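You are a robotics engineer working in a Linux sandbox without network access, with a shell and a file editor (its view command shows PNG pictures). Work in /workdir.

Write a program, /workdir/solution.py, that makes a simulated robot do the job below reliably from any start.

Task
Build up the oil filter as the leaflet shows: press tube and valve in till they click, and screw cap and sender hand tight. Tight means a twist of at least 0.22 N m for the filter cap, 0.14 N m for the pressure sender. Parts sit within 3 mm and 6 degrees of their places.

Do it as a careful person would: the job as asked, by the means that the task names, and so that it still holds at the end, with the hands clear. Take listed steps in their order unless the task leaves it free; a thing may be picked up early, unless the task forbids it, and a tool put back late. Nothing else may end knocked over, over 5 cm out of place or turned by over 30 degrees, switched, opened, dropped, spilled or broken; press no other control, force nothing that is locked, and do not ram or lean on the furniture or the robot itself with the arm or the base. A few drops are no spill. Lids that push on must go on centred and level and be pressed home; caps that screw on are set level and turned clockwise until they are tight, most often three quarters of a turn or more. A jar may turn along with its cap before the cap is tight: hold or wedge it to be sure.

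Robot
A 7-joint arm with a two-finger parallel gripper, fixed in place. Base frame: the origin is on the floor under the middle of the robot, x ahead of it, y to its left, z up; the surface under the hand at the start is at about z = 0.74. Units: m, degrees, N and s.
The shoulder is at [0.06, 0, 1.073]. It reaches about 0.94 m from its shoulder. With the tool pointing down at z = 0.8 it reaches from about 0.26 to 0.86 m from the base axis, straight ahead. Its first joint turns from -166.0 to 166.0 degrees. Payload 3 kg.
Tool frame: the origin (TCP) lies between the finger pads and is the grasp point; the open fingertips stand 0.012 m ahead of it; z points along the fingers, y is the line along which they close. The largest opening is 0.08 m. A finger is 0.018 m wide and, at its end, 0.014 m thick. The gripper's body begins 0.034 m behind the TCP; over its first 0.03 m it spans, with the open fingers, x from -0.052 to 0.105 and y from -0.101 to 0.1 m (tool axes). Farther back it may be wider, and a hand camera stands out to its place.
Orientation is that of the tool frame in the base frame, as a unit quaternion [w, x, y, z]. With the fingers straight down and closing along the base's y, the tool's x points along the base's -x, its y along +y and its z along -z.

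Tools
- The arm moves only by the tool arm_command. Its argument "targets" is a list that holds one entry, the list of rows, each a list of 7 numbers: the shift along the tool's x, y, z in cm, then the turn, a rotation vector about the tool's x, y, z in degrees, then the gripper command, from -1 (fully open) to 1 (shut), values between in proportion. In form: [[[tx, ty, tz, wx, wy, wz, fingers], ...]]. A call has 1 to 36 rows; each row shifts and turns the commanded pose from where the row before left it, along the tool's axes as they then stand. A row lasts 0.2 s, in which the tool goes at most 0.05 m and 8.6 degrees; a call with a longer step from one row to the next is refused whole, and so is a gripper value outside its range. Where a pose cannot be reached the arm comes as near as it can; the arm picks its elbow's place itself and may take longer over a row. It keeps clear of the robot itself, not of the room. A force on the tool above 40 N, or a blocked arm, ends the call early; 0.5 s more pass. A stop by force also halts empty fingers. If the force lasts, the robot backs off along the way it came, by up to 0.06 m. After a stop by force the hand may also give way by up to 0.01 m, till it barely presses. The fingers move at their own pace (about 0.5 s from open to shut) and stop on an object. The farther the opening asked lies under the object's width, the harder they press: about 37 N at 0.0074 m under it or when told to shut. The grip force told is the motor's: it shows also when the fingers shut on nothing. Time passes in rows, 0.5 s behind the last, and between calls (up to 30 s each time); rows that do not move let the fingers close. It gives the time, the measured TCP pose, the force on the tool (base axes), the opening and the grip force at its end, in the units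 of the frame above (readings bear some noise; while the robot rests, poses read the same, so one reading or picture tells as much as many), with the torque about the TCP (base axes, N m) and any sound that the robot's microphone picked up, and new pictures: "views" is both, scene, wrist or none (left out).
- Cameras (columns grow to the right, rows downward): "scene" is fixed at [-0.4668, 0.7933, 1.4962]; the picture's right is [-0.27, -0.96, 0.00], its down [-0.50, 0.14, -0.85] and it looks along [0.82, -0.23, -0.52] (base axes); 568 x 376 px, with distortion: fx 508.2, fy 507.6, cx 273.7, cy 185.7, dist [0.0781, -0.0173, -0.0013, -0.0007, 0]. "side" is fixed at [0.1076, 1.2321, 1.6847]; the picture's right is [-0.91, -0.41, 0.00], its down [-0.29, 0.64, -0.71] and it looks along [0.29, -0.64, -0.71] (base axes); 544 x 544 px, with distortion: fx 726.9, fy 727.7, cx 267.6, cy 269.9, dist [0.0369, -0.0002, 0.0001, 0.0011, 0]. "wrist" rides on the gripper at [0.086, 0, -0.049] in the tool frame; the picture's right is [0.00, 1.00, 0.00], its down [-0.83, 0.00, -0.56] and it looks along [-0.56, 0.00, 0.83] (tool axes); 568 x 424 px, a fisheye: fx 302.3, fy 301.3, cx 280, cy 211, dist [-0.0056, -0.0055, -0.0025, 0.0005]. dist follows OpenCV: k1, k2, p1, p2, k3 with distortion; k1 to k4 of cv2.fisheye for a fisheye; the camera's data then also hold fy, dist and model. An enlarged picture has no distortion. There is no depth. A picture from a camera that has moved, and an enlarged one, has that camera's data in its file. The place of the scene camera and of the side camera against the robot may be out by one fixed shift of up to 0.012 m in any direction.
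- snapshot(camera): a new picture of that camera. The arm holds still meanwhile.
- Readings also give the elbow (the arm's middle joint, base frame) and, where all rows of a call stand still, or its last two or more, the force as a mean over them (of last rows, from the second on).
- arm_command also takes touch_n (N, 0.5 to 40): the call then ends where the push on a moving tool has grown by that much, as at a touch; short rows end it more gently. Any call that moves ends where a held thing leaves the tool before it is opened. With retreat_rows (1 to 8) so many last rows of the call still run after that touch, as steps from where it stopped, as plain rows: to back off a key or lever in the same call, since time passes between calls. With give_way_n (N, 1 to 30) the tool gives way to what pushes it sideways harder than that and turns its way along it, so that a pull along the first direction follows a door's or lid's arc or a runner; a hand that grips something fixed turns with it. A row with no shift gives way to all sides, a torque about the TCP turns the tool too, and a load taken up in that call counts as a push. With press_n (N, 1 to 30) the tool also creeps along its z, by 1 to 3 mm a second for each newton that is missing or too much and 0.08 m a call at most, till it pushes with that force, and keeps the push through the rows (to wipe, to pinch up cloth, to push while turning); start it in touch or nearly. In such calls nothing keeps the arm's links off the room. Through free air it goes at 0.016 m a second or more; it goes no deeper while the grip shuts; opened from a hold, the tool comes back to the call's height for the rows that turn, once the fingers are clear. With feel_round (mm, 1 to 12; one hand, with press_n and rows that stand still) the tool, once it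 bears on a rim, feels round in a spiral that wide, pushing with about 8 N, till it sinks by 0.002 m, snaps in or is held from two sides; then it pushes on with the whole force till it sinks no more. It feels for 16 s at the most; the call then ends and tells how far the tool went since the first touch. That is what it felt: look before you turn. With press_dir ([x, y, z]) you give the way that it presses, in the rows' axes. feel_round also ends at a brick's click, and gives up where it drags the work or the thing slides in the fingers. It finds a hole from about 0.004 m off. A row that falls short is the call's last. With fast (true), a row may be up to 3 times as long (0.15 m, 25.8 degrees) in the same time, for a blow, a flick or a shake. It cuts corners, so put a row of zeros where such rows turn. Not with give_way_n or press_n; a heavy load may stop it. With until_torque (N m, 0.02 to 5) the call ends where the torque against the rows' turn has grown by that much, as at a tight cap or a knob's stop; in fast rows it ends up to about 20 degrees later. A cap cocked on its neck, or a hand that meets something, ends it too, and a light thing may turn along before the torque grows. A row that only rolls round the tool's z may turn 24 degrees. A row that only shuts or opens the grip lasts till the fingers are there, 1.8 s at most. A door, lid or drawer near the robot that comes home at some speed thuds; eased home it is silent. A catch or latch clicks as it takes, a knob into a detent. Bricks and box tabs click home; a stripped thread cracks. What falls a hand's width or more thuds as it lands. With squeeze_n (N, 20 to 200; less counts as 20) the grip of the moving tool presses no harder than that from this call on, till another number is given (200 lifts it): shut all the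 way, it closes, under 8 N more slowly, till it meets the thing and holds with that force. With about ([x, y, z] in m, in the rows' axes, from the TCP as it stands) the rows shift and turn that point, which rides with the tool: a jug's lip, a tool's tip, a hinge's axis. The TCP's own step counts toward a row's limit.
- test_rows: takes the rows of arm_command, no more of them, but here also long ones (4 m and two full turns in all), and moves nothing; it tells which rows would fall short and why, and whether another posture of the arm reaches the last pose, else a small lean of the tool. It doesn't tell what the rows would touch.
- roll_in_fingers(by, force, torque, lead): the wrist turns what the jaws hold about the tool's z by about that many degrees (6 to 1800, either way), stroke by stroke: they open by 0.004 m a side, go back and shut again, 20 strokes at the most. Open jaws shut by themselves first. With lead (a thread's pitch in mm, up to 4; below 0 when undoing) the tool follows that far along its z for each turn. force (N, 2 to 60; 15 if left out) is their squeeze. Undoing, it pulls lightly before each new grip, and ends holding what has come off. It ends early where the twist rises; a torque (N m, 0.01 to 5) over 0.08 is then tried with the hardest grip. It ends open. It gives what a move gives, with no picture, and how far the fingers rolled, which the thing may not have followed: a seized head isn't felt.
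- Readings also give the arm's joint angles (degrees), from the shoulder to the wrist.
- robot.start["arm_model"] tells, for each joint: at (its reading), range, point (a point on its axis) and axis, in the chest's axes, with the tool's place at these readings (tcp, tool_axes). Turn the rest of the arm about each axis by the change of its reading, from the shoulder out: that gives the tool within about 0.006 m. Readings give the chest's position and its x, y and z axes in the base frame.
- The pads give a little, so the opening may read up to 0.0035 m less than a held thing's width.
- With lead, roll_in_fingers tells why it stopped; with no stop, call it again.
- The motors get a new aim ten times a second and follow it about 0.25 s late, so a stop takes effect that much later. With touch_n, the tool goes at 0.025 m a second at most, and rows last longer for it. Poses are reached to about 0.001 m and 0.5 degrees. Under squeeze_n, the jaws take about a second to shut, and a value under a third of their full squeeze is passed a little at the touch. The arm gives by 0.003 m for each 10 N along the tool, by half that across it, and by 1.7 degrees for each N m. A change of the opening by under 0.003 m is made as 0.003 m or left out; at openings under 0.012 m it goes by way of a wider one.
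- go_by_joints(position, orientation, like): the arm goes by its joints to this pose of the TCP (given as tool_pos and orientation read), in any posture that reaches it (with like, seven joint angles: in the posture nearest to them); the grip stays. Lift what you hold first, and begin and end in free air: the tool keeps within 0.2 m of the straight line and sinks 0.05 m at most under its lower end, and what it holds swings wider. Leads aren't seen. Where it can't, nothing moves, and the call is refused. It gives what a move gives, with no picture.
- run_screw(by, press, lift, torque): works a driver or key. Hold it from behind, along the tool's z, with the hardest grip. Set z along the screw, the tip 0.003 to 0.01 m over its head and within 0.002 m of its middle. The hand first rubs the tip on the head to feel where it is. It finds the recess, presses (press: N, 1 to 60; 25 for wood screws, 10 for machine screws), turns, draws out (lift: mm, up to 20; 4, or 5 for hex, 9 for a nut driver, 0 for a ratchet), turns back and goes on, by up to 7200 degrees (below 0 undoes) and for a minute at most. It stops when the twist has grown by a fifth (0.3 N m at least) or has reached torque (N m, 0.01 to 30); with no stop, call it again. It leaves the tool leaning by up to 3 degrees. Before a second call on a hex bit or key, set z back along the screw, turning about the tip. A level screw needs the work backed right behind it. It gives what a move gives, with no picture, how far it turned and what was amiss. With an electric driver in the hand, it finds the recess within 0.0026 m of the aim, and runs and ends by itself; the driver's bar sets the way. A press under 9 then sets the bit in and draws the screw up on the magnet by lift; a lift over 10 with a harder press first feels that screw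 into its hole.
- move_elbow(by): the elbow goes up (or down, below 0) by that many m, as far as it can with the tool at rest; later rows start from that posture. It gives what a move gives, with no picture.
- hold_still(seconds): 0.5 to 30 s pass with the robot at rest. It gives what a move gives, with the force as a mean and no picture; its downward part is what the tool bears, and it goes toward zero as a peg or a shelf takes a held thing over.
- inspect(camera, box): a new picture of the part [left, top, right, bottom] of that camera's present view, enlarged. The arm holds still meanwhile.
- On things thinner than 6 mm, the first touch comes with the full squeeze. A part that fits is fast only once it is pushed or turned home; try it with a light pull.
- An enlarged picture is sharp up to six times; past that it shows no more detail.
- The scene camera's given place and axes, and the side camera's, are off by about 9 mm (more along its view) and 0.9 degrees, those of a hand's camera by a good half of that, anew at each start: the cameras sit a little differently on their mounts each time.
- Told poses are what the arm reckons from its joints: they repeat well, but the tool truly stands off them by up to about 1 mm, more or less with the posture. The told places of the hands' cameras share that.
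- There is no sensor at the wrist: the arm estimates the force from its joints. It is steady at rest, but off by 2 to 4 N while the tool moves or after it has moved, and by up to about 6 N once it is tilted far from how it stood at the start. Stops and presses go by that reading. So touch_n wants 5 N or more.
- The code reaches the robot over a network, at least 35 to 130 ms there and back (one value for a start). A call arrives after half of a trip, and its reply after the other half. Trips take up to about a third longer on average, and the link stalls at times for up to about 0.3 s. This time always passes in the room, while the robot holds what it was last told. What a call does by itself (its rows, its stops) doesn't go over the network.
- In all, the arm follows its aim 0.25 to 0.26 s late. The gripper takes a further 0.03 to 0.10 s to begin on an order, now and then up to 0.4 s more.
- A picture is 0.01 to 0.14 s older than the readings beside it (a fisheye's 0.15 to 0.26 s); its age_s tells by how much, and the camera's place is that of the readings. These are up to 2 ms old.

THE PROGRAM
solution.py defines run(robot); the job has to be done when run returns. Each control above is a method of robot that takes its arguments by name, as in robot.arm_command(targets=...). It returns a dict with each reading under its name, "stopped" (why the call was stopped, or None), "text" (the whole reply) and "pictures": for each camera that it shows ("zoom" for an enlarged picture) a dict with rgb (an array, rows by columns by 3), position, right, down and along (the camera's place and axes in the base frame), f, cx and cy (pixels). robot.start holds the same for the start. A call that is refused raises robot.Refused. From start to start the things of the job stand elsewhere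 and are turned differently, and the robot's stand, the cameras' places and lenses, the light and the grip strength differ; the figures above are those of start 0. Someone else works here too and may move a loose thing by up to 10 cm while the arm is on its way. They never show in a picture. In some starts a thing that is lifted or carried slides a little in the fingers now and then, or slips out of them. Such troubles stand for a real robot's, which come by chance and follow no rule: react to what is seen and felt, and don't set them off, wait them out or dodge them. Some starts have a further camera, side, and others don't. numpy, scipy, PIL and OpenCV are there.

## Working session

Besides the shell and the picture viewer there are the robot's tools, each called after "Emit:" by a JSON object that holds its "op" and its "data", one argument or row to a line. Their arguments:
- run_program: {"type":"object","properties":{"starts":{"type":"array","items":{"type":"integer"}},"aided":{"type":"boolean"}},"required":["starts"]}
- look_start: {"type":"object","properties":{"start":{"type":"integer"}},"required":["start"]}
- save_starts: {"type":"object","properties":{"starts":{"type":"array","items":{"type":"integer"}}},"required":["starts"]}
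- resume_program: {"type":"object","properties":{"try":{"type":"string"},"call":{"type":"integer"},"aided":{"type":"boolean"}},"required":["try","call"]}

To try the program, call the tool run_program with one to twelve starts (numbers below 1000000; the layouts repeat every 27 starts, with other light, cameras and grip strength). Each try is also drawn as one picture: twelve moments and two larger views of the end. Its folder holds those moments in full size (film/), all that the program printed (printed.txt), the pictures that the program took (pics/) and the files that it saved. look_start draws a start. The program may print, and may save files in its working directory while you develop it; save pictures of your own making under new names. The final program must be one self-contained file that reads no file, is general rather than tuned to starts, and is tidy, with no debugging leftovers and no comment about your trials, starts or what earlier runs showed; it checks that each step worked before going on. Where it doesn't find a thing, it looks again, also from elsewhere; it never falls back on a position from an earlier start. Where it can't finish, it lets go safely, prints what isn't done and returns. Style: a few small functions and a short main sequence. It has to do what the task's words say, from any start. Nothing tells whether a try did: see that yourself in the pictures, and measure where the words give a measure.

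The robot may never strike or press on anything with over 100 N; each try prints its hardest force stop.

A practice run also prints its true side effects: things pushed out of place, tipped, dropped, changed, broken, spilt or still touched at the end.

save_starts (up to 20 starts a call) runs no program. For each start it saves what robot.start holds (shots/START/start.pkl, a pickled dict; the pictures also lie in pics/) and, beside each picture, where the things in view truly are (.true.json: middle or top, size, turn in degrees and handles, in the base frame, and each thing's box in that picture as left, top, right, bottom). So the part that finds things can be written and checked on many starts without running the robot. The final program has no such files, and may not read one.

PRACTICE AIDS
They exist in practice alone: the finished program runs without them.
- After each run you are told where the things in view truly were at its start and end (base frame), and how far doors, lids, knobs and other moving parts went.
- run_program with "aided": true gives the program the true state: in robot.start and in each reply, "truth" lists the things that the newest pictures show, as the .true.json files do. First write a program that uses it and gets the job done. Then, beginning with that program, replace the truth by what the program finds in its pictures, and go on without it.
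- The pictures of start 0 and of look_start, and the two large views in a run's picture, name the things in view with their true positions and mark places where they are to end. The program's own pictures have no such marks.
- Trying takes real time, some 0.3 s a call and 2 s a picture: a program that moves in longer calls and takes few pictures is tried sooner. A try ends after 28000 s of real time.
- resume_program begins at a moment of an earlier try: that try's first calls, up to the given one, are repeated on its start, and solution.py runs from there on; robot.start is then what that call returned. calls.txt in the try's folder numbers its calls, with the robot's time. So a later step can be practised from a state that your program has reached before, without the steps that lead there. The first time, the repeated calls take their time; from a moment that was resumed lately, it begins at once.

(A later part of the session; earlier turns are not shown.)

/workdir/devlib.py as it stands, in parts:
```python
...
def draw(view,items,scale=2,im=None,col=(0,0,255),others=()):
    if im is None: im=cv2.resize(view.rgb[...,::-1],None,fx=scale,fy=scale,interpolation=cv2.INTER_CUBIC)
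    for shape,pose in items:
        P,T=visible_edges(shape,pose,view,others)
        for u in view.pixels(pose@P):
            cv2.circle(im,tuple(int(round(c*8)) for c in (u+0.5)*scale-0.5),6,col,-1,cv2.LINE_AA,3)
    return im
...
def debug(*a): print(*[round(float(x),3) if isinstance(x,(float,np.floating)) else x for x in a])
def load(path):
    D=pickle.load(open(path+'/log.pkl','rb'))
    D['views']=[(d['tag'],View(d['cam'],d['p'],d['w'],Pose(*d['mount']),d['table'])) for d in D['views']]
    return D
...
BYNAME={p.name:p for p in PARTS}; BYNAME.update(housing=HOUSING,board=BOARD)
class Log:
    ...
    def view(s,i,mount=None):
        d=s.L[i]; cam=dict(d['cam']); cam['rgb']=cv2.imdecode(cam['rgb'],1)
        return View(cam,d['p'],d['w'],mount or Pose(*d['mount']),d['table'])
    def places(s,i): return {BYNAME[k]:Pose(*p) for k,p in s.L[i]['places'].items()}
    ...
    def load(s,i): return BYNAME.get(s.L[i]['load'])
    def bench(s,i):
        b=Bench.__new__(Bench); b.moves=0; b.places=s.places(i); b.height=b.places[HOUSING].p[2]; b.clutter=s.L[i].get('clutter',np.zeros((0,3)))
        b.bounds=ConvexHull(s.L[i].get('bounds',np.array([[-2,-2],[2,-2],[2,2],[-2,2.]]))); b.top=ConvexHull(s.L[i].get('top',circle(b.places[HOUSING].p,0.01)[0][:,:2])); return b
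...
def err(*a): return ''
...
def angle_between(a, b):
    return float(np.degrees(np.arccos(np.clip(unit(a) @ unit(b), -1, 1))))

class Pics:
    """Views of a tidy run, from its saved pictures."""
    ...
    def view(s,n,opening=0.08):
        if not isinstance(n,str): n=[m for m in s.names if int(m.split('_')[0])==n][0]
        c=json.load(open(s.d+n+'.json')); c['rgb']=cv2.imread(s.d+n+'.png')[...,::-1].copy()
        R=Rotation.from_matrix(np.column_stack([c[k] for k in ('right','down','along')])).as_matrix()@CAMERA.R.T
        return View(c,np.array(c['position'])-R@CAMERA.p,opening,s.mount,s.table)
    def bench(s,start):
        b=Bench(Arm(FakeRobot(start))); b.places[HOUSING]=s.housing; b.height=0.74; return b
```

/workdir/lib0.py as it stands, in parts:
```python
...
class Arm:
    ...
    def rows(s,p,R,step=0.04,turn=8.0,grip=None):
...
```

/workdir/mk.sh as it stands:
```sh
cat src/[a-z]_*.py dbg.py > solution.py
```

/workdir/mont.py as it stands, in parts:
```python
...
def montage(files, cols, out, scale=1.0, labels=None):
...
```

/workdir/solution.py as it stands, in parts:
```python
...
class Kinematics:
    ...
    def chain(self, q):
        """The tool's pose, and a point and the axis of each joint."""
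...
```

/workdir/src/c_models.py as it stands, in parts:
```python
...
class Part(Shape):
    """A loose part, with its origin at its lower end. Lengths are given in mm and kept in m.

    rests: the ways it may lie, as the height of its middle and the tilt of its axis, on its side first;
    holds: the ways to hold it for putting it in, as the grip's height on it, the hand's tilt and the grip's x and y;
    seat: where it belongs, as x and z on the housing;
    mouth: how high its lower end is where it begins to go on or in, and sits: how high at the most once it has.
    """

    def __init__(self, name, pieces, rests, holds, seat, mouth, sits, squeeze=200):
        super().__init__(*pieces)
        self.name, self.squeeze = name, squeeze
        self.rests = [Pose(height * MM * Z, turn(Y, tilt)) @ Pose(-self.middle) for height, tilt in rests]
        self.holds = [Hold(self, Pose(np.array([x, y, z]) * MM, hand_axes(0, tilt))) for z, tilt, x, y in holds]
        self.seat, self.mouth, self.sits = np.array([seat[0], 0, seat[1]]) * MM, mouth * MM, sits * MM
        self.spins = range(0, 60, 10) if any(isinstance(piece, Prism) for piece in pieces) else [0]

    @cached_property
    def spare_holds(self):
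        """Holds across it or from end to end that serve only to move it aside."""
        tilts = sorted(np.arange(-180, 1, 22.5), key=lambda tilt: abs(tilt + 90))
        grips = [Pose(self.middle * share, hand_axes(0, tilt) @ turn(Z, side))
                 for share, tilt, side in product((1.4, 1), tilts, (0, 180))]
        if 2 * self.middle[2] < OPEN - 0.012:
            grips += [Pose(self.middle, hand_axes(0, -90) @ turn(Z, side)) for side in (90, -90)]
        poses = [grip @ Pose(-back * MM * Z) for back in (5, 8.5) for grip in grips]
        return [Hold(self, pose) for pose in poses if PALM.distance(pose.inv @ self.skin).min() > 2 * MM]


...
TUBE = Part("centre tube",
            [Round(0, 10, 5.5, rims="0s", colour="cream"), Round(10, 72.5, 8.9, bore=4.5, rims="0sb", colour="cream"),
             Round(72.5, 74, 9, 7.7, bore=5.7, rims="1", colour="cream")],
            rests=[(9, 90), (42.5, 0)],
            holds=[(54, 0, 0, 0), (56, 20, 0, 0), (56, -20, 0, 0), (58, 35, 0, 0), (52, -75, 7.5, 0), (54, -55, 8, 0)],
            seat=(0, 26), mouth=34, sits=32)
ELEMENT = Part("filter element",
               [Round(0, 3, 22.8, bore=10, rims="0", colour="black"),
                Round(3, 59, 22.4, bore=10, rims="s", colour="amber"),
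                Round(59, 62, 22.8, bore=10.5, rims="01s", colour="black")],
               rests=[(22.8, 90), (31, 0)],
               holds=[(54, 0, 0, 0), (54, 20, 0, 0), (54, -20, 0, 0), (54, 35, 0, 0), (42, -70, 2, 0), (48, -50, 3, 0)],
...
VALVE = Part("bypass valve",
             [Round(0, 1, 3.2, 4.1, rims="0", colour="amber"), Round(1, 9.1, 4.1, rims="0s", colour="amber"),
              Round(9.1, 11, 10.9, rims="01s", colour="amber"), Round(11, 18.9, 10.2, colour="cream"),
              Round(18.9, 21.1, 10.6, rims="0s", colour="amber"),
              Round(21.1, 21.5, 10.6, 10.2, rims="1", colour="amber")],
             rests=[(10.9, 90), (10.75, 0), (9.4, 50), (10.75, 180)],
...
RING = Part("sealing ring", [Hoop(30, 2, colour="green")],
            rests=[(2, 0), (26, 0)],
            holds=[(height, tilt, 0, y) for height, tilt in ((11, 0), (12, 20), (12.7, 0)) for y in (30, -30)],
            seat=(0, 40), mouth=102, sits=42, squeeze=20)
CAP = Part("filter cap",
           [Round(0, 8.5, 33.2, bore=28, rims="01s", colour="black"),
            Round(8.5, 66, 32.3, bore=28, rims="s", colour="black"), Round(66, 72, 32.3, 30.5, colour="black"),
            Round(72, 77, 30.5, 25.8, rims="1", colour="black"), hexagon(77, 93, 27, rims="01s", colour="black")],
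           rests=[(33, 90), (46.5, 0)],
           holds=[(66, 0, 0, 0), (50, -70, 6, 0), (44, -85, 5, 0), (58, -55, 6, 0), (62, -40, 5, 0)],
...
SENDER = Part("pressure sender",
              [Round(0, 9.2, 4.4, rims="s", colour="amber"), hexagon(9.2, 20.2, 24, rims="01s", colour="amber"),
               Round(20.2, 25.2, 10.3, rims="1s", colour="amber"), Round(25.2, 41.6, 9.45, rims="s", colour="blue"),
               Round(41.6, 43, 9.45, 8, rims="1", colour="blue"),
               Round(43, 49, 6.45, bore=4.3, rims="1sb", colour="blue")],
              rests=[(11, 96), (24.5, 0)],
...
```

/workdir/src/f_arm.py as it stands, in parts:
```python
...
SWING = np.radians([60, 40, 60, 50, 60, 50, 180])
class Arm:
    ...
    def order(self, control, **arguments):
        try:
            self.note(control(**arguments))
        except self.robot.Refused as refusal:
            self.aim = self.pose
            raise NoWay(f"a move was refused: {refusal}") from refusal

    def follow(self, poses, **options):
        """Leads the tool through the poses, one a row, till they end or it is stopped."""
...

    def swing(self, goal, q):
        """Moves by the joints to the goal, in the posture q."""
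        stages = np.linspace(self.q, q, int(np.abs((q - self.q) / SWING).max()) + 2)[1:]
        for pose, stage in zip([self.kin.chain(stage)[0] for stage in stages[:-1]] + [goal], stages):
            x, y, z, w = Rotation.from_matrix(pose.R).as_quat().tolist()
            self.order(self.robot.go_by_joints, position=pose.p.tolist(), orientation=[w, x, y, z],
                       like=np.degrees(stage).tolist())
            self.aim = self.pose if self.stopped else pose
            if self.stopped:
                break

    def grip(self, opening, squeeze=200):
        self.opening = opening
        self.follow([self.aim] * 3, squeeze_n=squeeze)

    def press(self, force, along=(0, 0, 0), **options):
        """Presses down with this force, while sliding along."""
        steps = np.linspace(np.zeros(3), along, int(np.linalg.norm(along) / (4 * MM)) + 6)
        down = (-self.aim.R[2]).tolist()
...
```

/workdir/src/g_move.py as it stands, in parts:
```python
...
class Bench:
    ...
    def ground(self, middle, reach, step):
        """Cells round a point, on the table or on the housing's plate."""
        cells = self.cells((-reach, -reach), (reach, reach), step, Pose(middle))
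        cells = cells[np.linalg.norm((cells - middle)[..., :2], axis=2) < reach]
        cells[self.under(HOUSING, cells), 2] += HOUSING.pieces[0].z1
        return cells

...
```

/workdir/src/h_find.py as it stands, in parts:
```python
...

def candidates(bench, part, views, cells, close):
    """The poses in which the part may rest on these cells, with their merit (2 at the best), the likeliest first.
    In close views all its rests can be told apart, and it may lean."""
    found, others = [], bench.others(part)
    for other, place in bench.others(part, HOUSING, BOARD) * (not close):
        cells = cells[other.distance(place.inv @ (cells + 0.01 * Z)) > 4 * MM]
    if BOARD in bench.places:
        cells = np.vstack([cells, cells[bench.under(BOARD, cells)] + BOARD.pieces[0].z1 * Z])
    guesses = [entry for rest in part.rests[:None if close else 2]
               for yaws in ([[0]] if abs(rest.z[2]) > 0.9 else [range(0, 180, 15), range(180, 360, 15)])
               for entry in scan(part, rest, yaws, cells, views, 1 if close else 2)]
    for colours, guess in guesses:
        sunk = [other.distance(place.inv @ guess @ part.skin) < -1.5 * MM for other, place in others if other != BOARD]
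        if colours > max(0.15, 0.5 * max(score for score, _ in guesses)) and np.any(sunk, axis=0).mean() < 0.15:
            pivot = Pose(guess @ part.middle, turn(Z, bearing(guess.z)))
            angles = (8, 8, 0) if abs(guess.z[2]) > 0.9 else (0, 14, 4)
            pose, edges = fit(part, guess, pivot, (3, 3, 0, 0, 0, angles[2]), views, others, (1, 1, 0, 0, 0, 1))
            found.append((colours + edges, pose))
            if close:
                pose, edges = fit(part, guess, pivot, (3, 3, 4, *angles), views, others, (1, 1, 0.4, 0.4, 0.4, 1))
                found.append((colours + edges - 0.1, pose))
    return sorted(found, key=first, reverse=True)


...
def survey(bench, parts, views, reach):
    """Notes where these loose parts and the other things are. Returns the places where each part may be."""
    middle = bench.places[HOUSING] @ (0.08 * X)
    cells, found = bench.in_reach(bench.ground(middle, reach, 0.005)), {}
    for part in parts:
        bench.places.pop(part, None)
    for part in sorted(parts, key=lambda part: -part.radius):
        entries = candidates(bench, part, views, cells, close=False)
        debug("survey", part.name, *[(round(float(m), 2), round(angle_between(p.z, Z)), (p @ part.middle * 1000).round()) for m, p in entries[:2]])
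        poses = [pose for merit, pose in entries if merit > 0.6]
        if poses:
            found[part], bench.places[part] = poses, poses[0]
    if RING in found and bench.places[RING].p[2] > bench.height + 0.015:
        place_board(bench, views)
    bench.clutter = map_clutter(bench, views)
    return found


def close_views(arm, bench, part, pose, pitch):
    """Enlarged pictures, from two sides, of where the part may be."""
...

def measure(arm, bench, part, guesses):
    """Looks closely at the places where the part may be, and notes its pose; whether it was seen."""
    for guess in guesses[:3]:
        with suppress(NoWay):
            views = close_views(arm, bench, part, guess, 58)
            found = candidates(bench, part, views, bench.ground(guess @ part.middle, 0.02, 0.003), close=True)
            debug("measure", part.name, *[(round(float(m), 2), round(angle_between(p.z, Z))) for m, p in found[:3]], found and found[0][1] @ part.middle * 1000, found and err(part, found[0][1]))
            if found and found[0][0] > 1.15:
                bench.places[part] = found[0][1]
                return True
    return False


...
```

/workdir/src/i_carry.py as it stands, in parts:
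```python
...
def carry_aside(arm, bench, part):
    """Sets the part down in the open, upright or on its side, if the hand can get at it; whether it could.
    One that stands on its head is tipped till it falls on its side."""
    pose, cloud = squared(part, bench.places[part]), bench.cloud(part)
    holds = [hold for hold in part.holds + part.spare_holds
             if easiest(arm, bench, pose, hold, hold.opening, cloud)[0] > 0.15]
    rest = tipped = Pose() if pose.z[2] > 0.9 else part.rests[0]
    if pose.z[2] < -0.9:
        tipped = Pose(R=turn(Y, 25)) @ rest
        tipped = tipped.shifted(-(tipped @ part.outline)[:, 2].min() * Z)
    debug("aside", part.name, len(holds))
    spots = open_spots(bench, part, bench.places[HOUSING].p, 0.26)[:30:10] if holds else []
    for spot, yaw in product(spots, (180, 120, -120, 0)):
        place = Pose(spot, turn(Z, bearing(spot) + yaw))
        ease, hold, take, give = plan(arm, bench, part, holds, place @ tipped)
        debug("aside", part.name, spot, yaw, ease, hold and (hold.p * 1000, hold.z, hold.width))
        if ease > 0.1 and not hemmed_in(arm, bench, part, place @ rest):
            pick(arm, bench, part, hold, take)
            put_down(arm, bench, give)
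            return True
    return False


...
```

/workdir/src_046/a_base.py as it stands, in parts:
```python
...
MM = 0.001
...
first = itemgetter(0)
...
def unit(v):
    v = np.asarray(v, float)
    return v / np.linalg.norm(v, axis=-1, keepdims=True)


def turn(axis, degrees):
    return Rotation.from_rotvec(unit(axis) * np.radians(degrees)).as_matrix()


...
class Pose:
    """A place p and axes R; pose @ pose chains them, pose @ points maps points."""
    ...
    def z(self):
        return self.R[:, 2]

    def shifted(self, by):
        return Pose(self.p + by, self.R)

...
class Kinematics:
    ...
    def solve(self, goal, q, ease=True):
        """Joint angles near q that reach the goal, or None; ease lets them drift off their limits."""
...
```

```bash
cd /workdir && cp -r src src_047 && python - <<'E'
def sub(path, pairs):
    s=open(path).read()
    for a,b in pairs:
        assert s.count(a)==1,(path,a,s.count(a))
        s=s.replace(a,b)
    open(path,'w').write(s)
sub('src/c_models.py',[
('''    @cached_property
    def spare_holds''','''    def leaning(self, tilt):
        """Its pose with its axis at this tilt, its middle over the origin and its lowest point at z = 0."""
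        pose = Pose(R=turn(Y, tilt)) @ Pose(-self.middle)
        return pose.shifted(-(pose @ self.outline)[:, 2].min() * Z)

    @cached_property
    def spare_holds'''),
])
sub('src/i_carry.py',[
('''    rest = tipped = Pose() if pose.z[2] > 0.9 else part.rests[0]
    if pose.z[2] < -0.9:
        tipped = Pose(R=turn(Y, 25)) @ rest
        tipped = tipped.shifted(-(tipped @ part.outline)[:, 2].min() * Z)
''','''    rest = Pose() if pose.z[2] > 0.9 else part.rests[0]
    tipped = part.leaning(115) if pose.z[2] < -0.9 else rest
'''),
])
sub('src/h_find.py',[
('''def candidates(bench, part, views, cells, close):
    """The poses in which the part may rest on these cells, with their merit (2 at the best), the likeliest first.
    In close views all its rests can be told apart, and it may lean."""
''','''def candidates(bench, part, rests, views, cells, close):
    """The poses in which the part may rest like this on these cells, with their merit (2 at the best), the likeliest
    first. In close views its tilt and height are fitted too."""
'''),
('''    guesses = [entry for rest in part.rests[:None if close else 2]
               for yaws in ([[0]] if abs(rest.z[2]) > 0.9 else [range(0, 180, 15), range(180, 360, 15)])
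''','''    guesses = [entry for rest in rests
               for yaws in ([[0]] if abs(rest.z[2]) > 0.99 else [range(0, 180, 15), range(180, 360, 15)])
'''),
('''    for colours, guess in guesses:
        sunk''','''    for colours, guess in sorted(guesses, key=first, reverse=True)[:8]:
        sunk'''),
('''candidates(bench, part, views, cells, close=False)''','''candidates(bench, part, part.rests[:2], views, cells, close=False)'''),
('''def measure(arm, bench, part, guesses):
    """Looks closely at the places where the part may be, and notes its pose; whether it was seen."""
    for guess in guesses[:3]:
        with suppress(NoWay):
            views = close_views(arm, bench, part, guess, 58)
            found = candidates(bench, part, views, bench.ground(guess @ part.middle, 0.02, 0.003), close=True)
            debug("measure", part.name, *[(round(float(m), 2), round(angle_between(p.z, Z))) for m, p in found[:3]], found and found[0][1] @ part.middle * 1000, found and err(part, found[0][1]))
            if found and found[0][0] > 1.15:
                bench.places[part] = found[0][1]
                return True
    return False
''','''def recognise(bench, part, views, middle):
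    """The part's pose near this point in close views, or None. If it is in none of its rests, it may lean or lie
    on something."""
    cells = bench.ground(middle, 0.02, 0.003)
    aloft = np.vstack([bench.ground(middle, 0.03, 0.004) + lift * MM * Z for lift in range(0, 36, 7)])
    for rests, spots, least in ((part.rests, cells, 1.15), (map(part.leaning, range(0, 160, 22)), aloft, 1.25)):
        found = candidates(bench, part, rests, views, spots, close=True)
        debug("measure", part.name, *[(round(float(m), 2), round(angle_between(p.z, Z))) for m, p in found[:3]], found and found[0][1] @ part.middle * 1000, found and err(part, found[0][1]))
        if found and found[0][0] > least:
            return found[0][1]
    return None


def measure(arm, bench, part, guesses):
    """Looks closely at the places where the part may be, and notes its pose; whether it was seen."""
    for guess in guesses[:3]:
        with suppress(NoWay):
            pose = recognise(bench, part, close_views(arm, bench, part, guess, 58), guess @ part.middle)
            if pose:
                bench.places[part] = pose
                return True
    return False
'''),
])
E
cat > u3.py <<'E'
exec(open('dev.py').read())
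P=Pics('048_start125',Pose([0.548,0.456,0.74],turn(Z,-45)))
b=P.bench(125); pl,G=pickle.load(open('/tmp/u2.pkl','rb')); b.places={BYNAME[k]:Pose(*q) for k,q in pl.items()}
def meet(W):
    A=np.zeros((3,3)); r=np.zeros(3)
    for v in W:
        h,w=v.rgb.shape[:2]; d=v.camera.R@unit([(w/2-v.lens['cx'])/v.lens['f'],(h/2-v.lens['cy'])/v.lens['f'],1]); M=np.eye(3)-np.outer(d,d); A+=M; r+=M@v.camera.p
    return np.linalg.solve(A,r)
ims=[]
for pair in ((78,80),(83,85),(111,113),(115,117)):
    W=[P.view(n) for n in pair]; m=meet(W); t=time.time(); p=recognise(b,TUBE,W,m); print(pair,m*1000,time.time()-t)
    ims.append(draw(W[0],[(TUBE,p)] if p else [],1))
montage(ims,4,'v/a.png',0.6)
print('other parts at this site')
W=[P.view(n) for n in (78,80)]
for part in (VALVE,SENDER,RING,CAP,ELEMENT): recognise(b,part,W,meet(W))
E
python u3.py
```

```text
measure centre tube (0.97, 12) (0.82, 90) (0.81, 0) [725.06 410.8  784.5 ] 
measure centre tube (1.41, 18) (1.27, 22) (1.08, 160) [724.12 406.18 784.79] 
(78, 80) [721.4  417.03 780.65] 7.4424028396606445
measure centre tube (0.91, 8) (0.87, 0) (0.79, 90) [724.91 412.89 782.51] 
measure centre tube (1.47, 18) (1.26, 162) (1.11, 22) [724.51 406.3  784.7 ] 
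(83, 85) [744.95 416.21 762.65] 7.259192705154419
measure centre tube (0.92, 9) (0.84, 90) (0.84, 0) [724.56 411.24 785.25] 
measure centre tube (1.47, 18) (1.3, 161) (1.19, 22) [723.83 406.33 785.58] 
(111, 113) [722.39 416.65 781.56] 8.335723876953125
measure centre tube (0.94, 8) (0.86, 0) (0.73, 90) [724.79 412.93 782.77] 
measure centre tube (1.44, 18) (1.26, 161) (1.07, 22) [724.45 406.4  784.95] 
(115, 117) [745.92 415.31 764.06] 9.031599283218384
other parts at this site
measure bypass valve (0.86, 54) (0.83, 50) (0.78, 90) [725.85 399.64 746.82] 
measure bypass valve (0.89, 66) (0.87, 132) (0.82, 44) [723.99 407.87 757.62] 
measure pressure sender [] []
measure pressure sender [] []
measure sealing ring [] []
measure sealing ring [] []
measure filter cap [] []
measure filter cap (0.71, 44) (0.62, 66) (0.62, 49) [768.93 458.93 831.45] 
measure filter element [] []
measure filter element [] []
```

View /workdir/v/a.png

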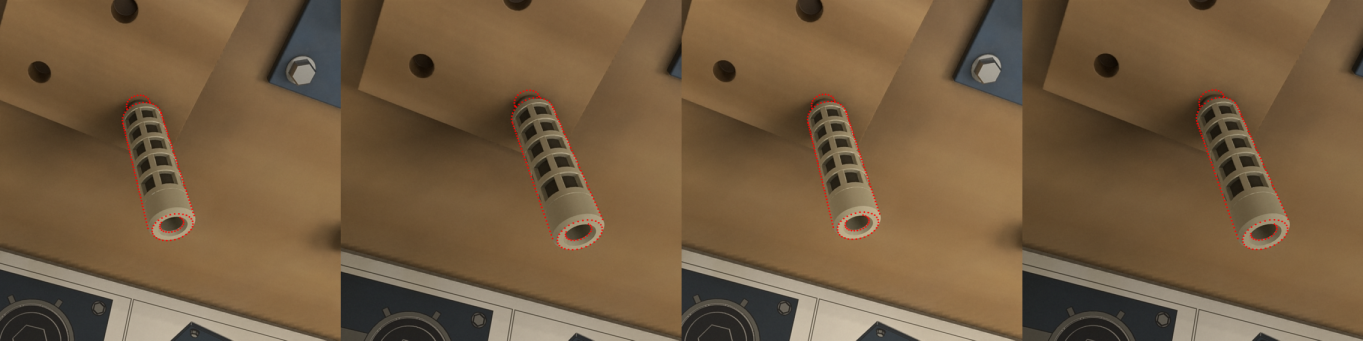

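```bash
cd /workdir && python final.py && python -c "import solution"
```

```text
unused var edges eye
undefined set()
1603 lines
```

Emit:
{"op": "run_program", "data": {
  "starts": [125,132,133,134,276,287,295,302,310,318,331,341]
}}

```text
start 125: the program ran to its end; ended at 969 s after 412 calls; force stops 0; side effects: none; picture: runs/049_start125/film.png
truly, at the start (base frame, m): filter element middle [0.481, 0.699, 0.771], turned -109.0 degrees; sealing ring middle [0.668, 0.315, 0.766], turned -50.0 degrees; centre tube middle [0.728, 0.397, 0.783], turned -50.0 degrees; bypass valve middle [0.649, 0.524, 0.751], turned -116.0 degrees; filter cap middle [0.516, 0.573, 0.773], turned 56.0 degrees; pressure sender middle [0.76, 0.177, 0.751], turned -156.0 degrees; parts board middle [0.698, 0.341, 0.752], turned -50.0 degrees
truly, at the end (base frame, m): filter element middle [0.547, 0.456, 0.807], turned -125.0 degrees; sealing ring middle [0.549, 0.456, 0.782], turned 23.0 degrees; centre tube middle [0.548, 0.456, 0.803], turned -80.0 degrees; bypass valve middle [0.548, 0.456, 0.842], turned 96.0 degrees; filter cap middle [0.548, 0.456, 0.831], turned 111.0 degrees; pressure sender middle [0.605, 0.4, 0.79], turned 172.0 degrees; parts board middle [0.698, 0.34, 0.752], turned -50.0 degrees; leaflet middle [0.805, 0.617, 0.873], turned -46.0 degrees; slim relay middle [0.265, 0.681, 0.763], turned -45.0 degrees; cube relay middle [0.305, 0.721, 0.763], turned -45.0 degrees; fuse puller middle [0.344, 0.76, 0.765], turned -45.0 degrees
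centre tube: it slipped out of the fingers
the filter is built up

start 132: the program ran to its end; ended at 911 s after 406 calls; force stops 0; side effects: none; picture: runs/049_start132/film.png
truly, at the start (base frame, m): filter element middle [0.289, 0.466, 0.771], turned 89.0 degrees; sealing ring middle [0.596, 0.275, 0.766], turned -25.0 degrees; centre tube middle [0.616, 0.375, 0.783], turned -25.0 degrees; bypass valve middle [0.332, 0.535, 0.751], turned 123.0 degrees; filter cap middle [0.489, 0.621, 0.773], turned -13.0 degrees; pressure sender middle [0.733, 0.393, 0.751], turned -40.0 degrees
truly, at the end (base frame, m): filter element middle [0.442, 0.492, 0.807], turned 78.0 degrees; sealing ring middle [0.442, 0.491, 0.782], turned 19.0 degrees; centre tube middle [0.442, 0.492, 0.803], turned -8.0 degrees; bypass valve middle [0.442, 0.492, 0.842], turned 143.0 degrees; filter cap middle [0.442, 0.492, 0.831], turned 107.0 degrees; pressure sender middle [0.498, 0.435, 0.79], turned -109.0 degrees; parts board middle [0.613, 0.311, 0.752], turned -25.0 degrees; leaflet middle [0.634, 0.734, 0.873], turned -47.0 degrees; slim relay middle [0.159, 0.716, 0.763], turned -45.0 degrees; cube relay middle [0.198, 0.756, 0.763], turned -45.0 degrees; fuse puller middle [0.238, 0.796, 0.765], turned -45.0 degrees
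filter cap: it is no longer where it was
the filter is built up

start 133: the program ran to its end; ended at 1561 s after 653 calls; force stops 0; side effects: none; picture: runs/049_start133/film.png
truly, at the start (base frame, m): filter element middle [0.3, 0.541, 0.771], turned -177.0 degrees; sealing ring middle [0.495, 0.38, 0.766], turned -30.0 degrees; centre tube middle [0.523, 0.478, 0.783], turned -30.0 degrees; bypass valve middle [0.552, 0.664, 0.751], turned -39.0 degrees; filter cap middle [0.461, 0.694, 0.773], turned -114.0 degrees; pressure sender middle [0.467, 0.587, 0.757], turned 178.0 degrees; parts board middle [0.515, 0.415, 0.752], turned -30.0 degrees
truly, at the end (base frame, m): filter element middle [0.406, 0.598, 0.807], turned 177.0 degrees; sealing ring middle [0.406, 0.598, 0.782], turned 50.0 degrees; centre tube middle [0.406, 0.598, 0.803], turned -18.0 degrees; bypass valve middle [0.406, 0.598, 0.842], turned -176.0 degrees; filter cap middle [0.406, 0.598, 0.831], turned -71.0 degrees; pressure sender middle [0.463, 0.541, 0.79], turned -57.0 degrees; parts board middle [0.514, 0.415, 0.752], turned -30.0 degrees; leaflet middle [0.657, 0.79, 0.873], turned -45.0 degrees; slim relay middle [0.123, 0.822, 0.763], turned -45.0 degrees; cube relay middle [0.163, 0.862, 0.763], turned -45.0 degrees
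centre tube: it slipped out of the fingers
filter cap: it slipped out of the fingers
the filter is built up

start 134: the program ran to its end; ended at 1066 s after 480 calls; force stops 0; side effects: none; picture: runs/049_start134/film.png
truly, at the start (base frame, m): filter element middle [0.577, 0.492, 0.771], turned 96.0 degrees; sealing ring middle [0.546, 0.285, 0.766], turned -33.0 degrees; centre tube middle [0.579, 0.382, 0.783], turned -33.0 degrees; bypass valve middle [0.535, 0.552, 0.751], turned 124.0 degrees; filter cap middle [0.373, 0.611, 0.773], turned 12.0 degrees; pressure sender middle [0.69, 0.393, 0.751], turned 174.0 degrees; slim relay middle [0.159, 0.716, 0.763], turned -45.0 degrees; cube relay middle [0.122, 0.753, 0.763], turned -45.0 degrees
truly, at the end (base frame, m): filter element middle [0.442, 0.492, 0.807], turned 103.0 degrees; sealing ring middle [0.442, 0.491, 0.782], turned 18.0 degrees; centre tube middle [0.442, 0.491, 0.803], turned -18.0 degrees; bypass valve middle [0.442, 0.491, 0.842], turned 106.0 degrees; filter cap middle [0.442, 0.491, 0.831], turned -57.0 degrees; pressure sender middle [0.499, 0.435, 0.79], turned -180.0 degrees; parts board middle [0.567, 0.319, 0.752], turned -33.0 degrees; leaflet middle [0.606, 0.685, 0.873], turned -46.0 degrees; slim relay middle [0.159, 0.716, 0.763], turned -45.0 degrees; cube relay middle [0.199, 0.756, 0.763], turned -45.0 degrees; fuse puller middle [0.238, 0.795, 0.765], turned -45.0 degrees
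the filter is built up

start 276: the program ran to its end; ended at 1529 s after 603 calls; force stops 0; side effects: none; picture: runs/049_start276/film.png
truly, at the start (base frame, m): filter element middle [0.28, 0.53, 0.771], turned 56.0 degrees; sealing ring middle [0.569, 0.373, 0.766], turned -41.0 degrees; centre tube middle [0.616, 0.463, 0.783], turned -41.0 degrees; bypass valve middle [0.461, 0.581, 0.757], turned 163.0 degrees; filter cap middle [0.383, 0.75, 0.773], turned -109.0 degrees; pressure sender middle [0.429, 0.534, 0.757], turned -145.0 degrees; parts board middle [0.595, 0.403, 0.752], turned -41.0 degrees
truly, at the end (base frame, m): filter element middle [0.406, 0.598, 0.807], turned 49.0 degrees; sealing ring middle [0.406, 0.598, 0.782], turned 42.0 degrees; centre tube middle [0.406, 0.598, 0.803], turned -23.0 degrees; bypass valve middle [0.406, 0.598, 0.842], turned -19.0 degrees; filter cap middle [0.406, 0.598, 0.831], turned -18.0 degrees; pressure sender middle [0.463, 0.541, 0.79], turned 130.0 degrees; parts board middle [0.595, 0.403, 0.752], turned -41.0 degrees; leaflet middle [0.664, 0.752, 0.873], turned -36.0 degrees; slim relay middle [0.123, 0.822, 0.763], turned -45.0 degrees; cube relay middle [0.163, 0.862, 0.763], turned -45.0 degrees
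bypass valve: a move was refused: it found no way there; nothing moved
bypass valve: a move was refused: it found no way there; nothing moved
bypass valve: a move was refused: it found no way there; nothing moved
filter cap: it is no longer where it was
the filter is built up

start 287: the program ran to its end; ended at 1053 s after 483 calls; force stops 0; side effects: none; picture: runs/049_start287/film.png
truly, at the start (base frame, m): filter element middle [0.48, 0.699, 0.771], turned -109.0 degrees; sealing ring middle [0.668, 0.315, 0.766], turned -50.0 degrees; centre tube middle [0.727, 0.398, 0.783], turned -50.0 degrees; bypass valve middle [0.649, 0.524, 0.751], turned -116.0 degrees; filter cap middle [0.516, 0.573, 0.773], turned 56.0 degrees; pressure sender middle [0.76, 0.178, 0.751], turned -156.0 degrees; parts board middle [0.698, 0.341, 0.752], turned -50.0 degrees
truly, at the end (base frame, m): filter element middle [0.548, 0.456, 0.807], turned 170.0 degrees; sealing ring middle [0.548, 0.457, 0.782], turned 69.0 degrees; centre tube middle [0.548, 0.456, 0.803], turned -39.0 degrees; bypass valve middle [0.548, 0.456, 0.842], turned 95.0 degrees; filter cap middle [0.548, 0.456, 0.831], turned -35.0 degrees; pressure sender middle [0.604, 0.4, 0.79], turned 169.0 degrees; parts board middle [0.698, 0.341, 0.752], turned -50.0 degrees; leaflet middle [0.805, 0.617, 0.873], turned -46.0 degrees; slim relay middle [0.265, 0.681, 0.763], turned -45.0 degrees; cube relay middle [0.304, 0.721, 0.763], turned -45.0 degrees; fuse puller middle [0.344, 0.76, 0.765], turned -45.0 degrees
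filter element: the fingers did not close on it
the filter is built up

start 295: the program ran to its end; ended at 1511 s after 581 calls; force stops 0; side effects: none; picture: runs/049_start295/film.png
truly, at the start (base frame, m): filter element middle [0.3, 0.541, 0.771], turned -177.0 degrees; sealing ring middle [0.495, 0.38, 0.766], turned -30.0 degrees; centre tube middle [0.523, 0.478, 0.783], turned -30.0 degrees; bypass valve middle [0.552, 0.664, 0.751], turned -39.0 degrees; filter cap middle [0.461, 0.694, 0.773], turned -114.0 degrees; pressure sender middle [0.467, 0.587, 0.757], turned 178.0 degrees; parts board middle [0.515, 0.415, 0.752], turned -30.0 degrees
truly, at the end (base frame, m): filter element middle [0.406, 0.598, 0.807], turned 177.0 degrees; sealing ring middle [0.406, 0.598, 0.782], turned -27.0 degrees; centre tube middle [0.406, 0.598, 0.803], turned -18.0 degrees; bypass valve middle [0.406, 0.598, 0.842], turned -118.0 degrees; filter cap middle [0.406, 0.598, 0.831], turned -19.0 degrees; pressure sender middle [0.463, 0.541, 0.79], turned -58.0 degrees; parts board middle [0.515, 0.414, 0.752], turned -30.0 degrees; leaflet middle [0.657, 0.79, 0.873], turned -45.0 degrees; slim relay middle [0.123, 0.822, 0.763], turned -45.0 degrees; cube relay middle [0.163, 0.862, 0.763], turned -45.0 degrees
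bypass valve: the fingers did not close on it
the filter is built up

start 302: the program ran to its end; ended at 937 s after 406 calls; force stops 0; side effects: none; picture: runs/049_start302/film.png
truly, at the start (base frame, m): filter element middle [0.405, 0.444, 0.771], turned -66.0 degrees; sealing ring middle [0.629, 0.259, 0.766], turned -46.0 degrees; centre tube middle [0.684, 0.346, 0.783], turned -46.0 degrees; bypass valve middle [0.626, 0.548, 0.751], turned 170.0 degrees; filter cap middle [0.455, 0.579, 0.773], turned -171.0 degrees; pressure sender middle [0.584, 0.526, 0.751], turned -173.0 degrees; parts board middle [0.658, 0.287, 0.752], turned -46.0 degrees
truly, at the end (base frame, m): filter element middle [0.548, 0.457, 0.807], turned -74.0 degrees; sealing ring middle [0.548, 0.457, 0.782], turned 63.0 degrees; centre tube middle [0.548, 0.456, 0.803], turned -34.0 degrees; bypass valve middle [0.548, 0.456, 0.842], turned -173.0 degrees; filter cap middle [0.548, 0.456, 0.831], turned -36.0 degrees; pressure sender middle [0.605, 0.4, 0.79], turned -133.0 degrees; parts board middle [0.658, 0.287, 0.752], turned -46.0 degrees; leaflet middle [0.792, 0.582, 0.873], turned -43.0 degrees; slim relay middle [0.265, 0.681, 0.763], turned -45.0 degrees; cube relay middle [0.305, 0.721, 0.763], turned -45.0 degrees; fuse puller middle [0.344, 0.76, 0.765], turned -45.0 degrees
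the filter is built up

start 310: the program ran to its end; ended at 1275 s after 527 calls; force stops 0; side effects: none; picture: runs/049_start310/film.png
truly, at the start (base frame, m): filter element middle [0.718, 0.02, 0.771], turned -179.0 degrees; sealing ring middle [0.57, -0.288, 0.766], turned -64.0 degrees; centre tube middle [0.649, -0.223, 0.783], turned -64.0 degrees; bypass valve middle [0.733, -0.294, 0.751], turned -80.0 degrees; filter cap middle [0.673, 0.187, 0.773], turned -144.0 degrees; pressure sender middle [0.505, 0.1, 0.751], turned 86.0 degrees; parts board middle [0.606, -0.27, 0.752], turned -64.0 degrees
truly, at the end (base frame, m): filter element middle [0.61, -0.015, 0.807], turned 162.0 degrees; sealing ring middle [0.61, -0.015, 0.782], turned 18.0 degrees; centre tube middle [0.61, -0.015, 0.803], turned -47.0 degrees; bypass valve middle [0.61, -0.015, 0.842], turned 115.0 degrees; filter cap middle [0.61, -0.015, 0.831], turned -26.0 degrees; pressure sender middle [0.61, -0.095, 0.79], turned 144.0 degrees; parts board middle [0.605, -0.271, 0.752], turned -64.0 degrees; leaflet middle [0.934, -0.035, 0.873], turned -90.0 degrees; slim relay middle [0.569, 0.344, 0.763], turned -90.0 degrees; cube relay middle [0.625, 0.344, 0.763], turned -90.0 degrees; fuse puller middle [0.681, 0.344, 0.765], turned -90.0 degrees
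filter element: it is no longer where it was
bypass valve: it slipped out of the fingers
bypass valve: the hand met something
pressure sender: it slipped out of the fingers
the filter is built up

start 318: the program ran to its end; ended at 842 s after 368 calls; force stops 0; side effects: none; picture: runs/049_start318/film.png
truly, at the start (base frame, m): filter element middle [0.599, 0.6, 0.771], turned 67.0 degrees; sealing ring middle [0.639, 0.401, 0.766], turned -38.0 degrees; centre tube middle [0.681, 0.494, 0.783], turned -38.0 degrees; bypass valve middle [0.69, 0.313, 0.751], turned 76.0 degrees; filter cap middle [0.363, 0.718, 0.773], turned 159.0 degrees; pressure sender middle [0.386, 0.452, 0.751], turned -51.0 degrees; slim relay middle [0.194, 0.752, 0.763], turned -45.0 degrees; cube relay middle [0.157, 0.788, 0.763], turned -45.0 degrees
truly, at the end (base frame, m): filter element middle [0.477, 0.527, 0.807], turned 49.0 degrees; sealing ring middle [0.477, 0.527, 0.782], turned 68.0 degrees; centre tube middle [0.477, 0.527, 0.803], turned -27.0 degrees; bypass valve middle [0.477, 0.527, 0.842], turned 100.0 degrees; filter cap middle [0.477, 0.527, 0.831], turned 133.0 degrees; pressure sender middle [0.534, 0.47, 0.79], turned -174.0 degrees; parts board middle [0.664, 0.433, 0.752], turned -38.0 degrees; leaflet middle [0.656, 0.79, 0.873], turned -43.0 degrees; slim relay middle [0.194, 0.752, 0.763], turned -45.0 degrees; cube relay middle [0.234, 0.791, 0.763], turned -45.0 degrees; fuse puller middle [0.273, 0.831, 0.765], turned -45.0 degrees
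the filter is built up

start 331: the program ran to its end; ended at 1203 s after 536 calls; force stops 0; side effects: none; picture: runs/049_start331/film.png
truly, at the start (base frame, m): filter element middle [0.403, 0.432, 0.771], turned 127.0 degrees; sealing ring middle [0.682, 0.3, 0.766], turned -52.0 degrees; centre tube middle [0.745, 0.38, 0.783], turned -52.0 degrees; bypass valve middle [0.502, 0.322, 0.751], turned 5.0 degrees; filter cap middle [0.587, 0.597, 0.773], turned -117.0 degrees; pressure sender middle [0.669, 0.555, 0.751], turned -74.0 degrees; slim relay middle [0.23, 0.716, 0.763], turned -45.0 degrees; cube relay middle [0.193, 0.753, 0.763], turned -45.0 degrees; cube relay middle [0.269, 0.756, 0.763], turned -45.0 degrees
truly, at the end (base frame, m): filter element middle [0.513, 0.492, 0.807], turned 134.0 degrees; sealing ring middle [0.512, 0.491, 0.782], turned 62.0 degrees; centre tube middle [0.513, 0.491, 0.803], turned -35.0 degrees; bypass valve middle [0.513, 0.491, 0.842], turned 13.0 degrees; filter cap middle [0.513, 0.491, 0.831], turned -22.0 degrees; pressure sender middle [0.569, 0.435, 0.79], turned -155.0 degrees; parts board middle [0.713, 0.324, 0.752], turned -52.0 degrees; leaflet middle [0.756, 0.706, 0.873], turned -45.0 degrees; slim relay middle [0.23, 0.716, 0.763], turned -45.0 degrees; cube relay middle [0.269, 0.756, 0.763], turned -45.0 degrees; fuse puller middle [0.309, 0.795, 0.765], turned -45.0 degrees
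filter element: the fingers did not close on it
pressure sender: it slipped out of the fingers
the filter is built up

start 341: the program ran to its end; ended at 1067 s after 462 calls; force stops 0; side effects: none; picture: runs/049_start341/film.png
truly, at the start (base frame, m): filter element middle [0.48, 0.699, 0.771], turned -109.0 degrees; sealing ring middle [0.668, 0.315, 0.766], turned -50.0 degrees; centre tube middle [0.727, 0.398, 0.783], turned -50.0 degrees; bypass valve middle [0.649, 0.524, 0.751], turned -116.0 degrees; filter cap middle [0.516, 0.573, 0.773], turned 56.0 degrees; pressure sender middle [0.76, 0.178, 0.751], turned -156.0 degrees; slim relay middle [0.265, 0.681, 0.763], turned -45.0 degrees; cube relay middle [0.228, 0.718, 0.763], turned -45.0 degrees; cube relay middle [0.304, 0.721, 0.763], turned -45.0 degrees; slim relay middle [0.268, 0.757, 0.763], turned -45.0 degrees; relay carrier middle [0.286, 0.739, 0.748], turned -45.0 degrees; fuse puller middle [0.344, 0.76, 0.765], turned -45.0 degrees
truly, at the end (base frame, m): filter element middle [0.548, 0.457, 0.807], turned -125.0 degrees; sealing ring middle [0.548, 0.456, 0.782], turned 16.0 degrees; centre tube middle [0.548, 0.456, 0.803], turned -39.0 degrees; bypass valve middle [0.548, 0.456, 0.842], turned 95.0 degrees; filter cap middle [0.548, 0.456, 0.831], turned 88.0 degrees; pressure sender middle [0.604, 0.4, 0.79], turned 170.0 degrees; parts board middle [0.698, 0.341, 0.752], turned -50.0 degrees; leaflet middle [0.805, 0.617, 0.873], turned -46.0 degrees; slim relay middle [0.265, 0.681, 0.763], turned -45.0 degrees; cube relay middle [0.304, 0.721, 0.763], turned -45.0 degrees; fuse puller middle [0.344, 0.76, 0.765], turned -45.0 degrees
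centre tube: it slipped out of the fingers
filter cap: it is no longer where it was
the filter is built up
```

```bash
cd /workdir; cp solution.py solution_049.py; grep -v "arm_command$\|go_by_joints$\|inspect$\|snapshot$" runs/049_start276/calls.txt | head; awk '{printf "%s:%s%s ", $1, substr($4,1,2), (NR%10==0? "@" int($2):"")}' runs/049_start276/calls.txt | cut -c1150-2900; echo; grep -h "cannot swing" runs/0[34]*/printed.txt | sort | uniq -c; grep -l "cannot swing" runs/0[34]*/printed.txt
```

```text
1:go 172:in 173:go 174:in 175:ar 176:go 177:in 178:ar 179:ar 180:ar@555 181:ar 182:ar 183:ar 184:go 185:ar 186:ar 187:in 188:ar 189:in 190:ar@566 191:in 192:ar 193:ar 194:ar 195:ar 196:ar 197:go 198:in 199:go 200:in@583 201:ar 202:go 203:sn 204:go 205:sn 206:go 207:sn 208:go 209:sn 210:go@624 211:in 212:go 213:in 214:ar 215:go 216:ar 217:ar 218:in 219:ar 220:ar@648 221:ar 222:ar 223:ar 224:ar 225:ar 226:go 227:ar 228:ar 229:ar 230:ar@665 231:ar 232:go 233:in 234:go 235:in 236:ar 237:go 238:sn 239:go 240:sn@680 241:go 242:sn 243:go 244:sn 245:go 246:in 247:go 248:in 249:ar 250:go@725 251:in 252:ar 253:ar 254:ar 255:ar 256:ar 257:ar 258:ar 259:go 260:ar@742 261:ar 262:ar 263:ar 264:ar 265:go 266:go 267:in 268:go 269:in 270:ar@758 271:go 272:sn 273:go 274:sn 275:go 276:sn 277:go 278:sn 279:go 280:in@791 281:go 282:in 283:ar 284:go 285:in 286:ar 287:ar 288:ar 289:ar 290:ar@817 291:ar 292:ar 293:go 294:ar 295:ar 296:ar 297:ar 298:ar 299:go 300:go@835 301:in 302:go 303:in 304:ar 305:go 306:sn 307:go 308:sn 309:go 310:sn@847 311:go 312:sn 313:go 314:in 315:go 316:in 317:go 318:in 319:go 320:in@885 321:ar 322:go 323:in 324:ar 325:ar 326:ar 327:ar 328:ar 329:ar 330:go@917 331:ar 332:ar 333:in 334:ar 335:in 336:ar 337:in 338:ar 339:ar 340:ar@931 341:ar 342:ar 343:ar 344:ar 345:ar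 346:ar 347:go 348:go 349:in 350:go@946 351:in 352:ar 353:go 354:sn 355:go 356:sn 357:go 358:sn 359:go 360:sn@958 361:go 362:in 363:go 364:in 365:ar 366:go 367:in 368:ar 369:ar 370:ar@999 371:ar 372:ar 373:ar 374:go 375:in 376:ar 377:in 378:ar 379:in 380:ar@1011 381:ar 382:ar 383:in 384:ar 385:ar 386:go 387:in 388:go 389:in 390:ar@1029 391:go 392:sn 393:go 394:sn 395:go 396:sn 397:go 398:sn 399:go 400:go@1058 401:in 402:go 403:in 404:ar 405:go 406:in 407:ar
```

View /workdir/runs/049_start276/film.png

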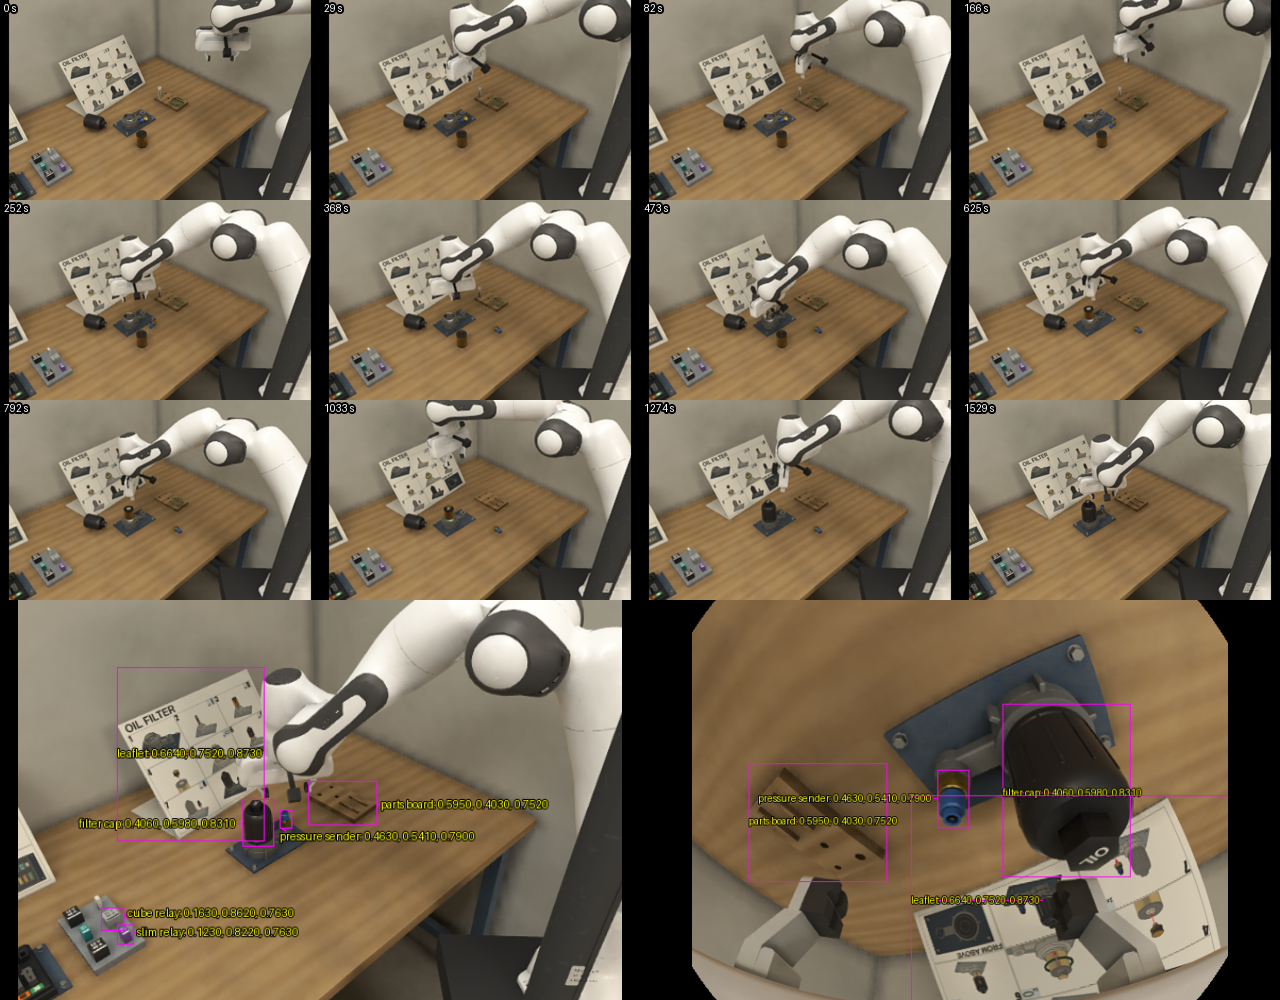

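```bash
cd /workdir && cp -r src src_049 && python - <<'E'
def sub(path, pairs):
    s=open(path).read()
    for a,b in pairs:
        assert s.count(a)==1,(path,a,s.count(a))
        s=s.replace(a,b)
    open(path,'w').write(s)
s=open('src/f_arm.py').read()
old=s[s.index('    def swing('):s.index('    def grip(')]
new='''    def swing(self, goal, q):
        """Moves by the joints to the goal, in the posture q. A stage that is refused is gone in short rows."""
        stages = np.linspace(self.q, q, int(np.abs((q - self.q) / SWING).max()) + 2)[1:]
        for pose, stage in zip([self.kin.chain(stage)[0] for stage in stages[:-1]] + [goal], stages):
            x, y, z, w = Rotation.from_matrix(pose.R).as_quat().tolist()
            try:
                self.order(self.robot.go_by_joints, position=pose.p.tolist(), orientation=[w, x, y, z],
                           like=np.degrees(stage).tolist())
            except NoWay:
                debug("REFUSED", np.degrees(self.q), np.degrees(stage), self.pose.p, pose.p, len(stages))
                steps = np.linspace(self.q, stage, int(np.degrees(np.abs(stage - self.q).sum()) / 2.5) + 2)
                self.follow([self.kin.chain(step)[0] for step in steps[1:-1]] + [pose])
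                debug("ROWS", np.degrees(self.q), self.pose.p, self.stopped)
            self.aim = self.pose if self.stopped else pose
            if self.stopped:
                break

'''
sub('src/f_arm.py',[(old,new)])
E
sh mk.sh; python - <<'E'
import os; os.chdir('/tmp')
exec(open('/workdir/solution.py').read()); print('ok')
E
```

```text
ok
```

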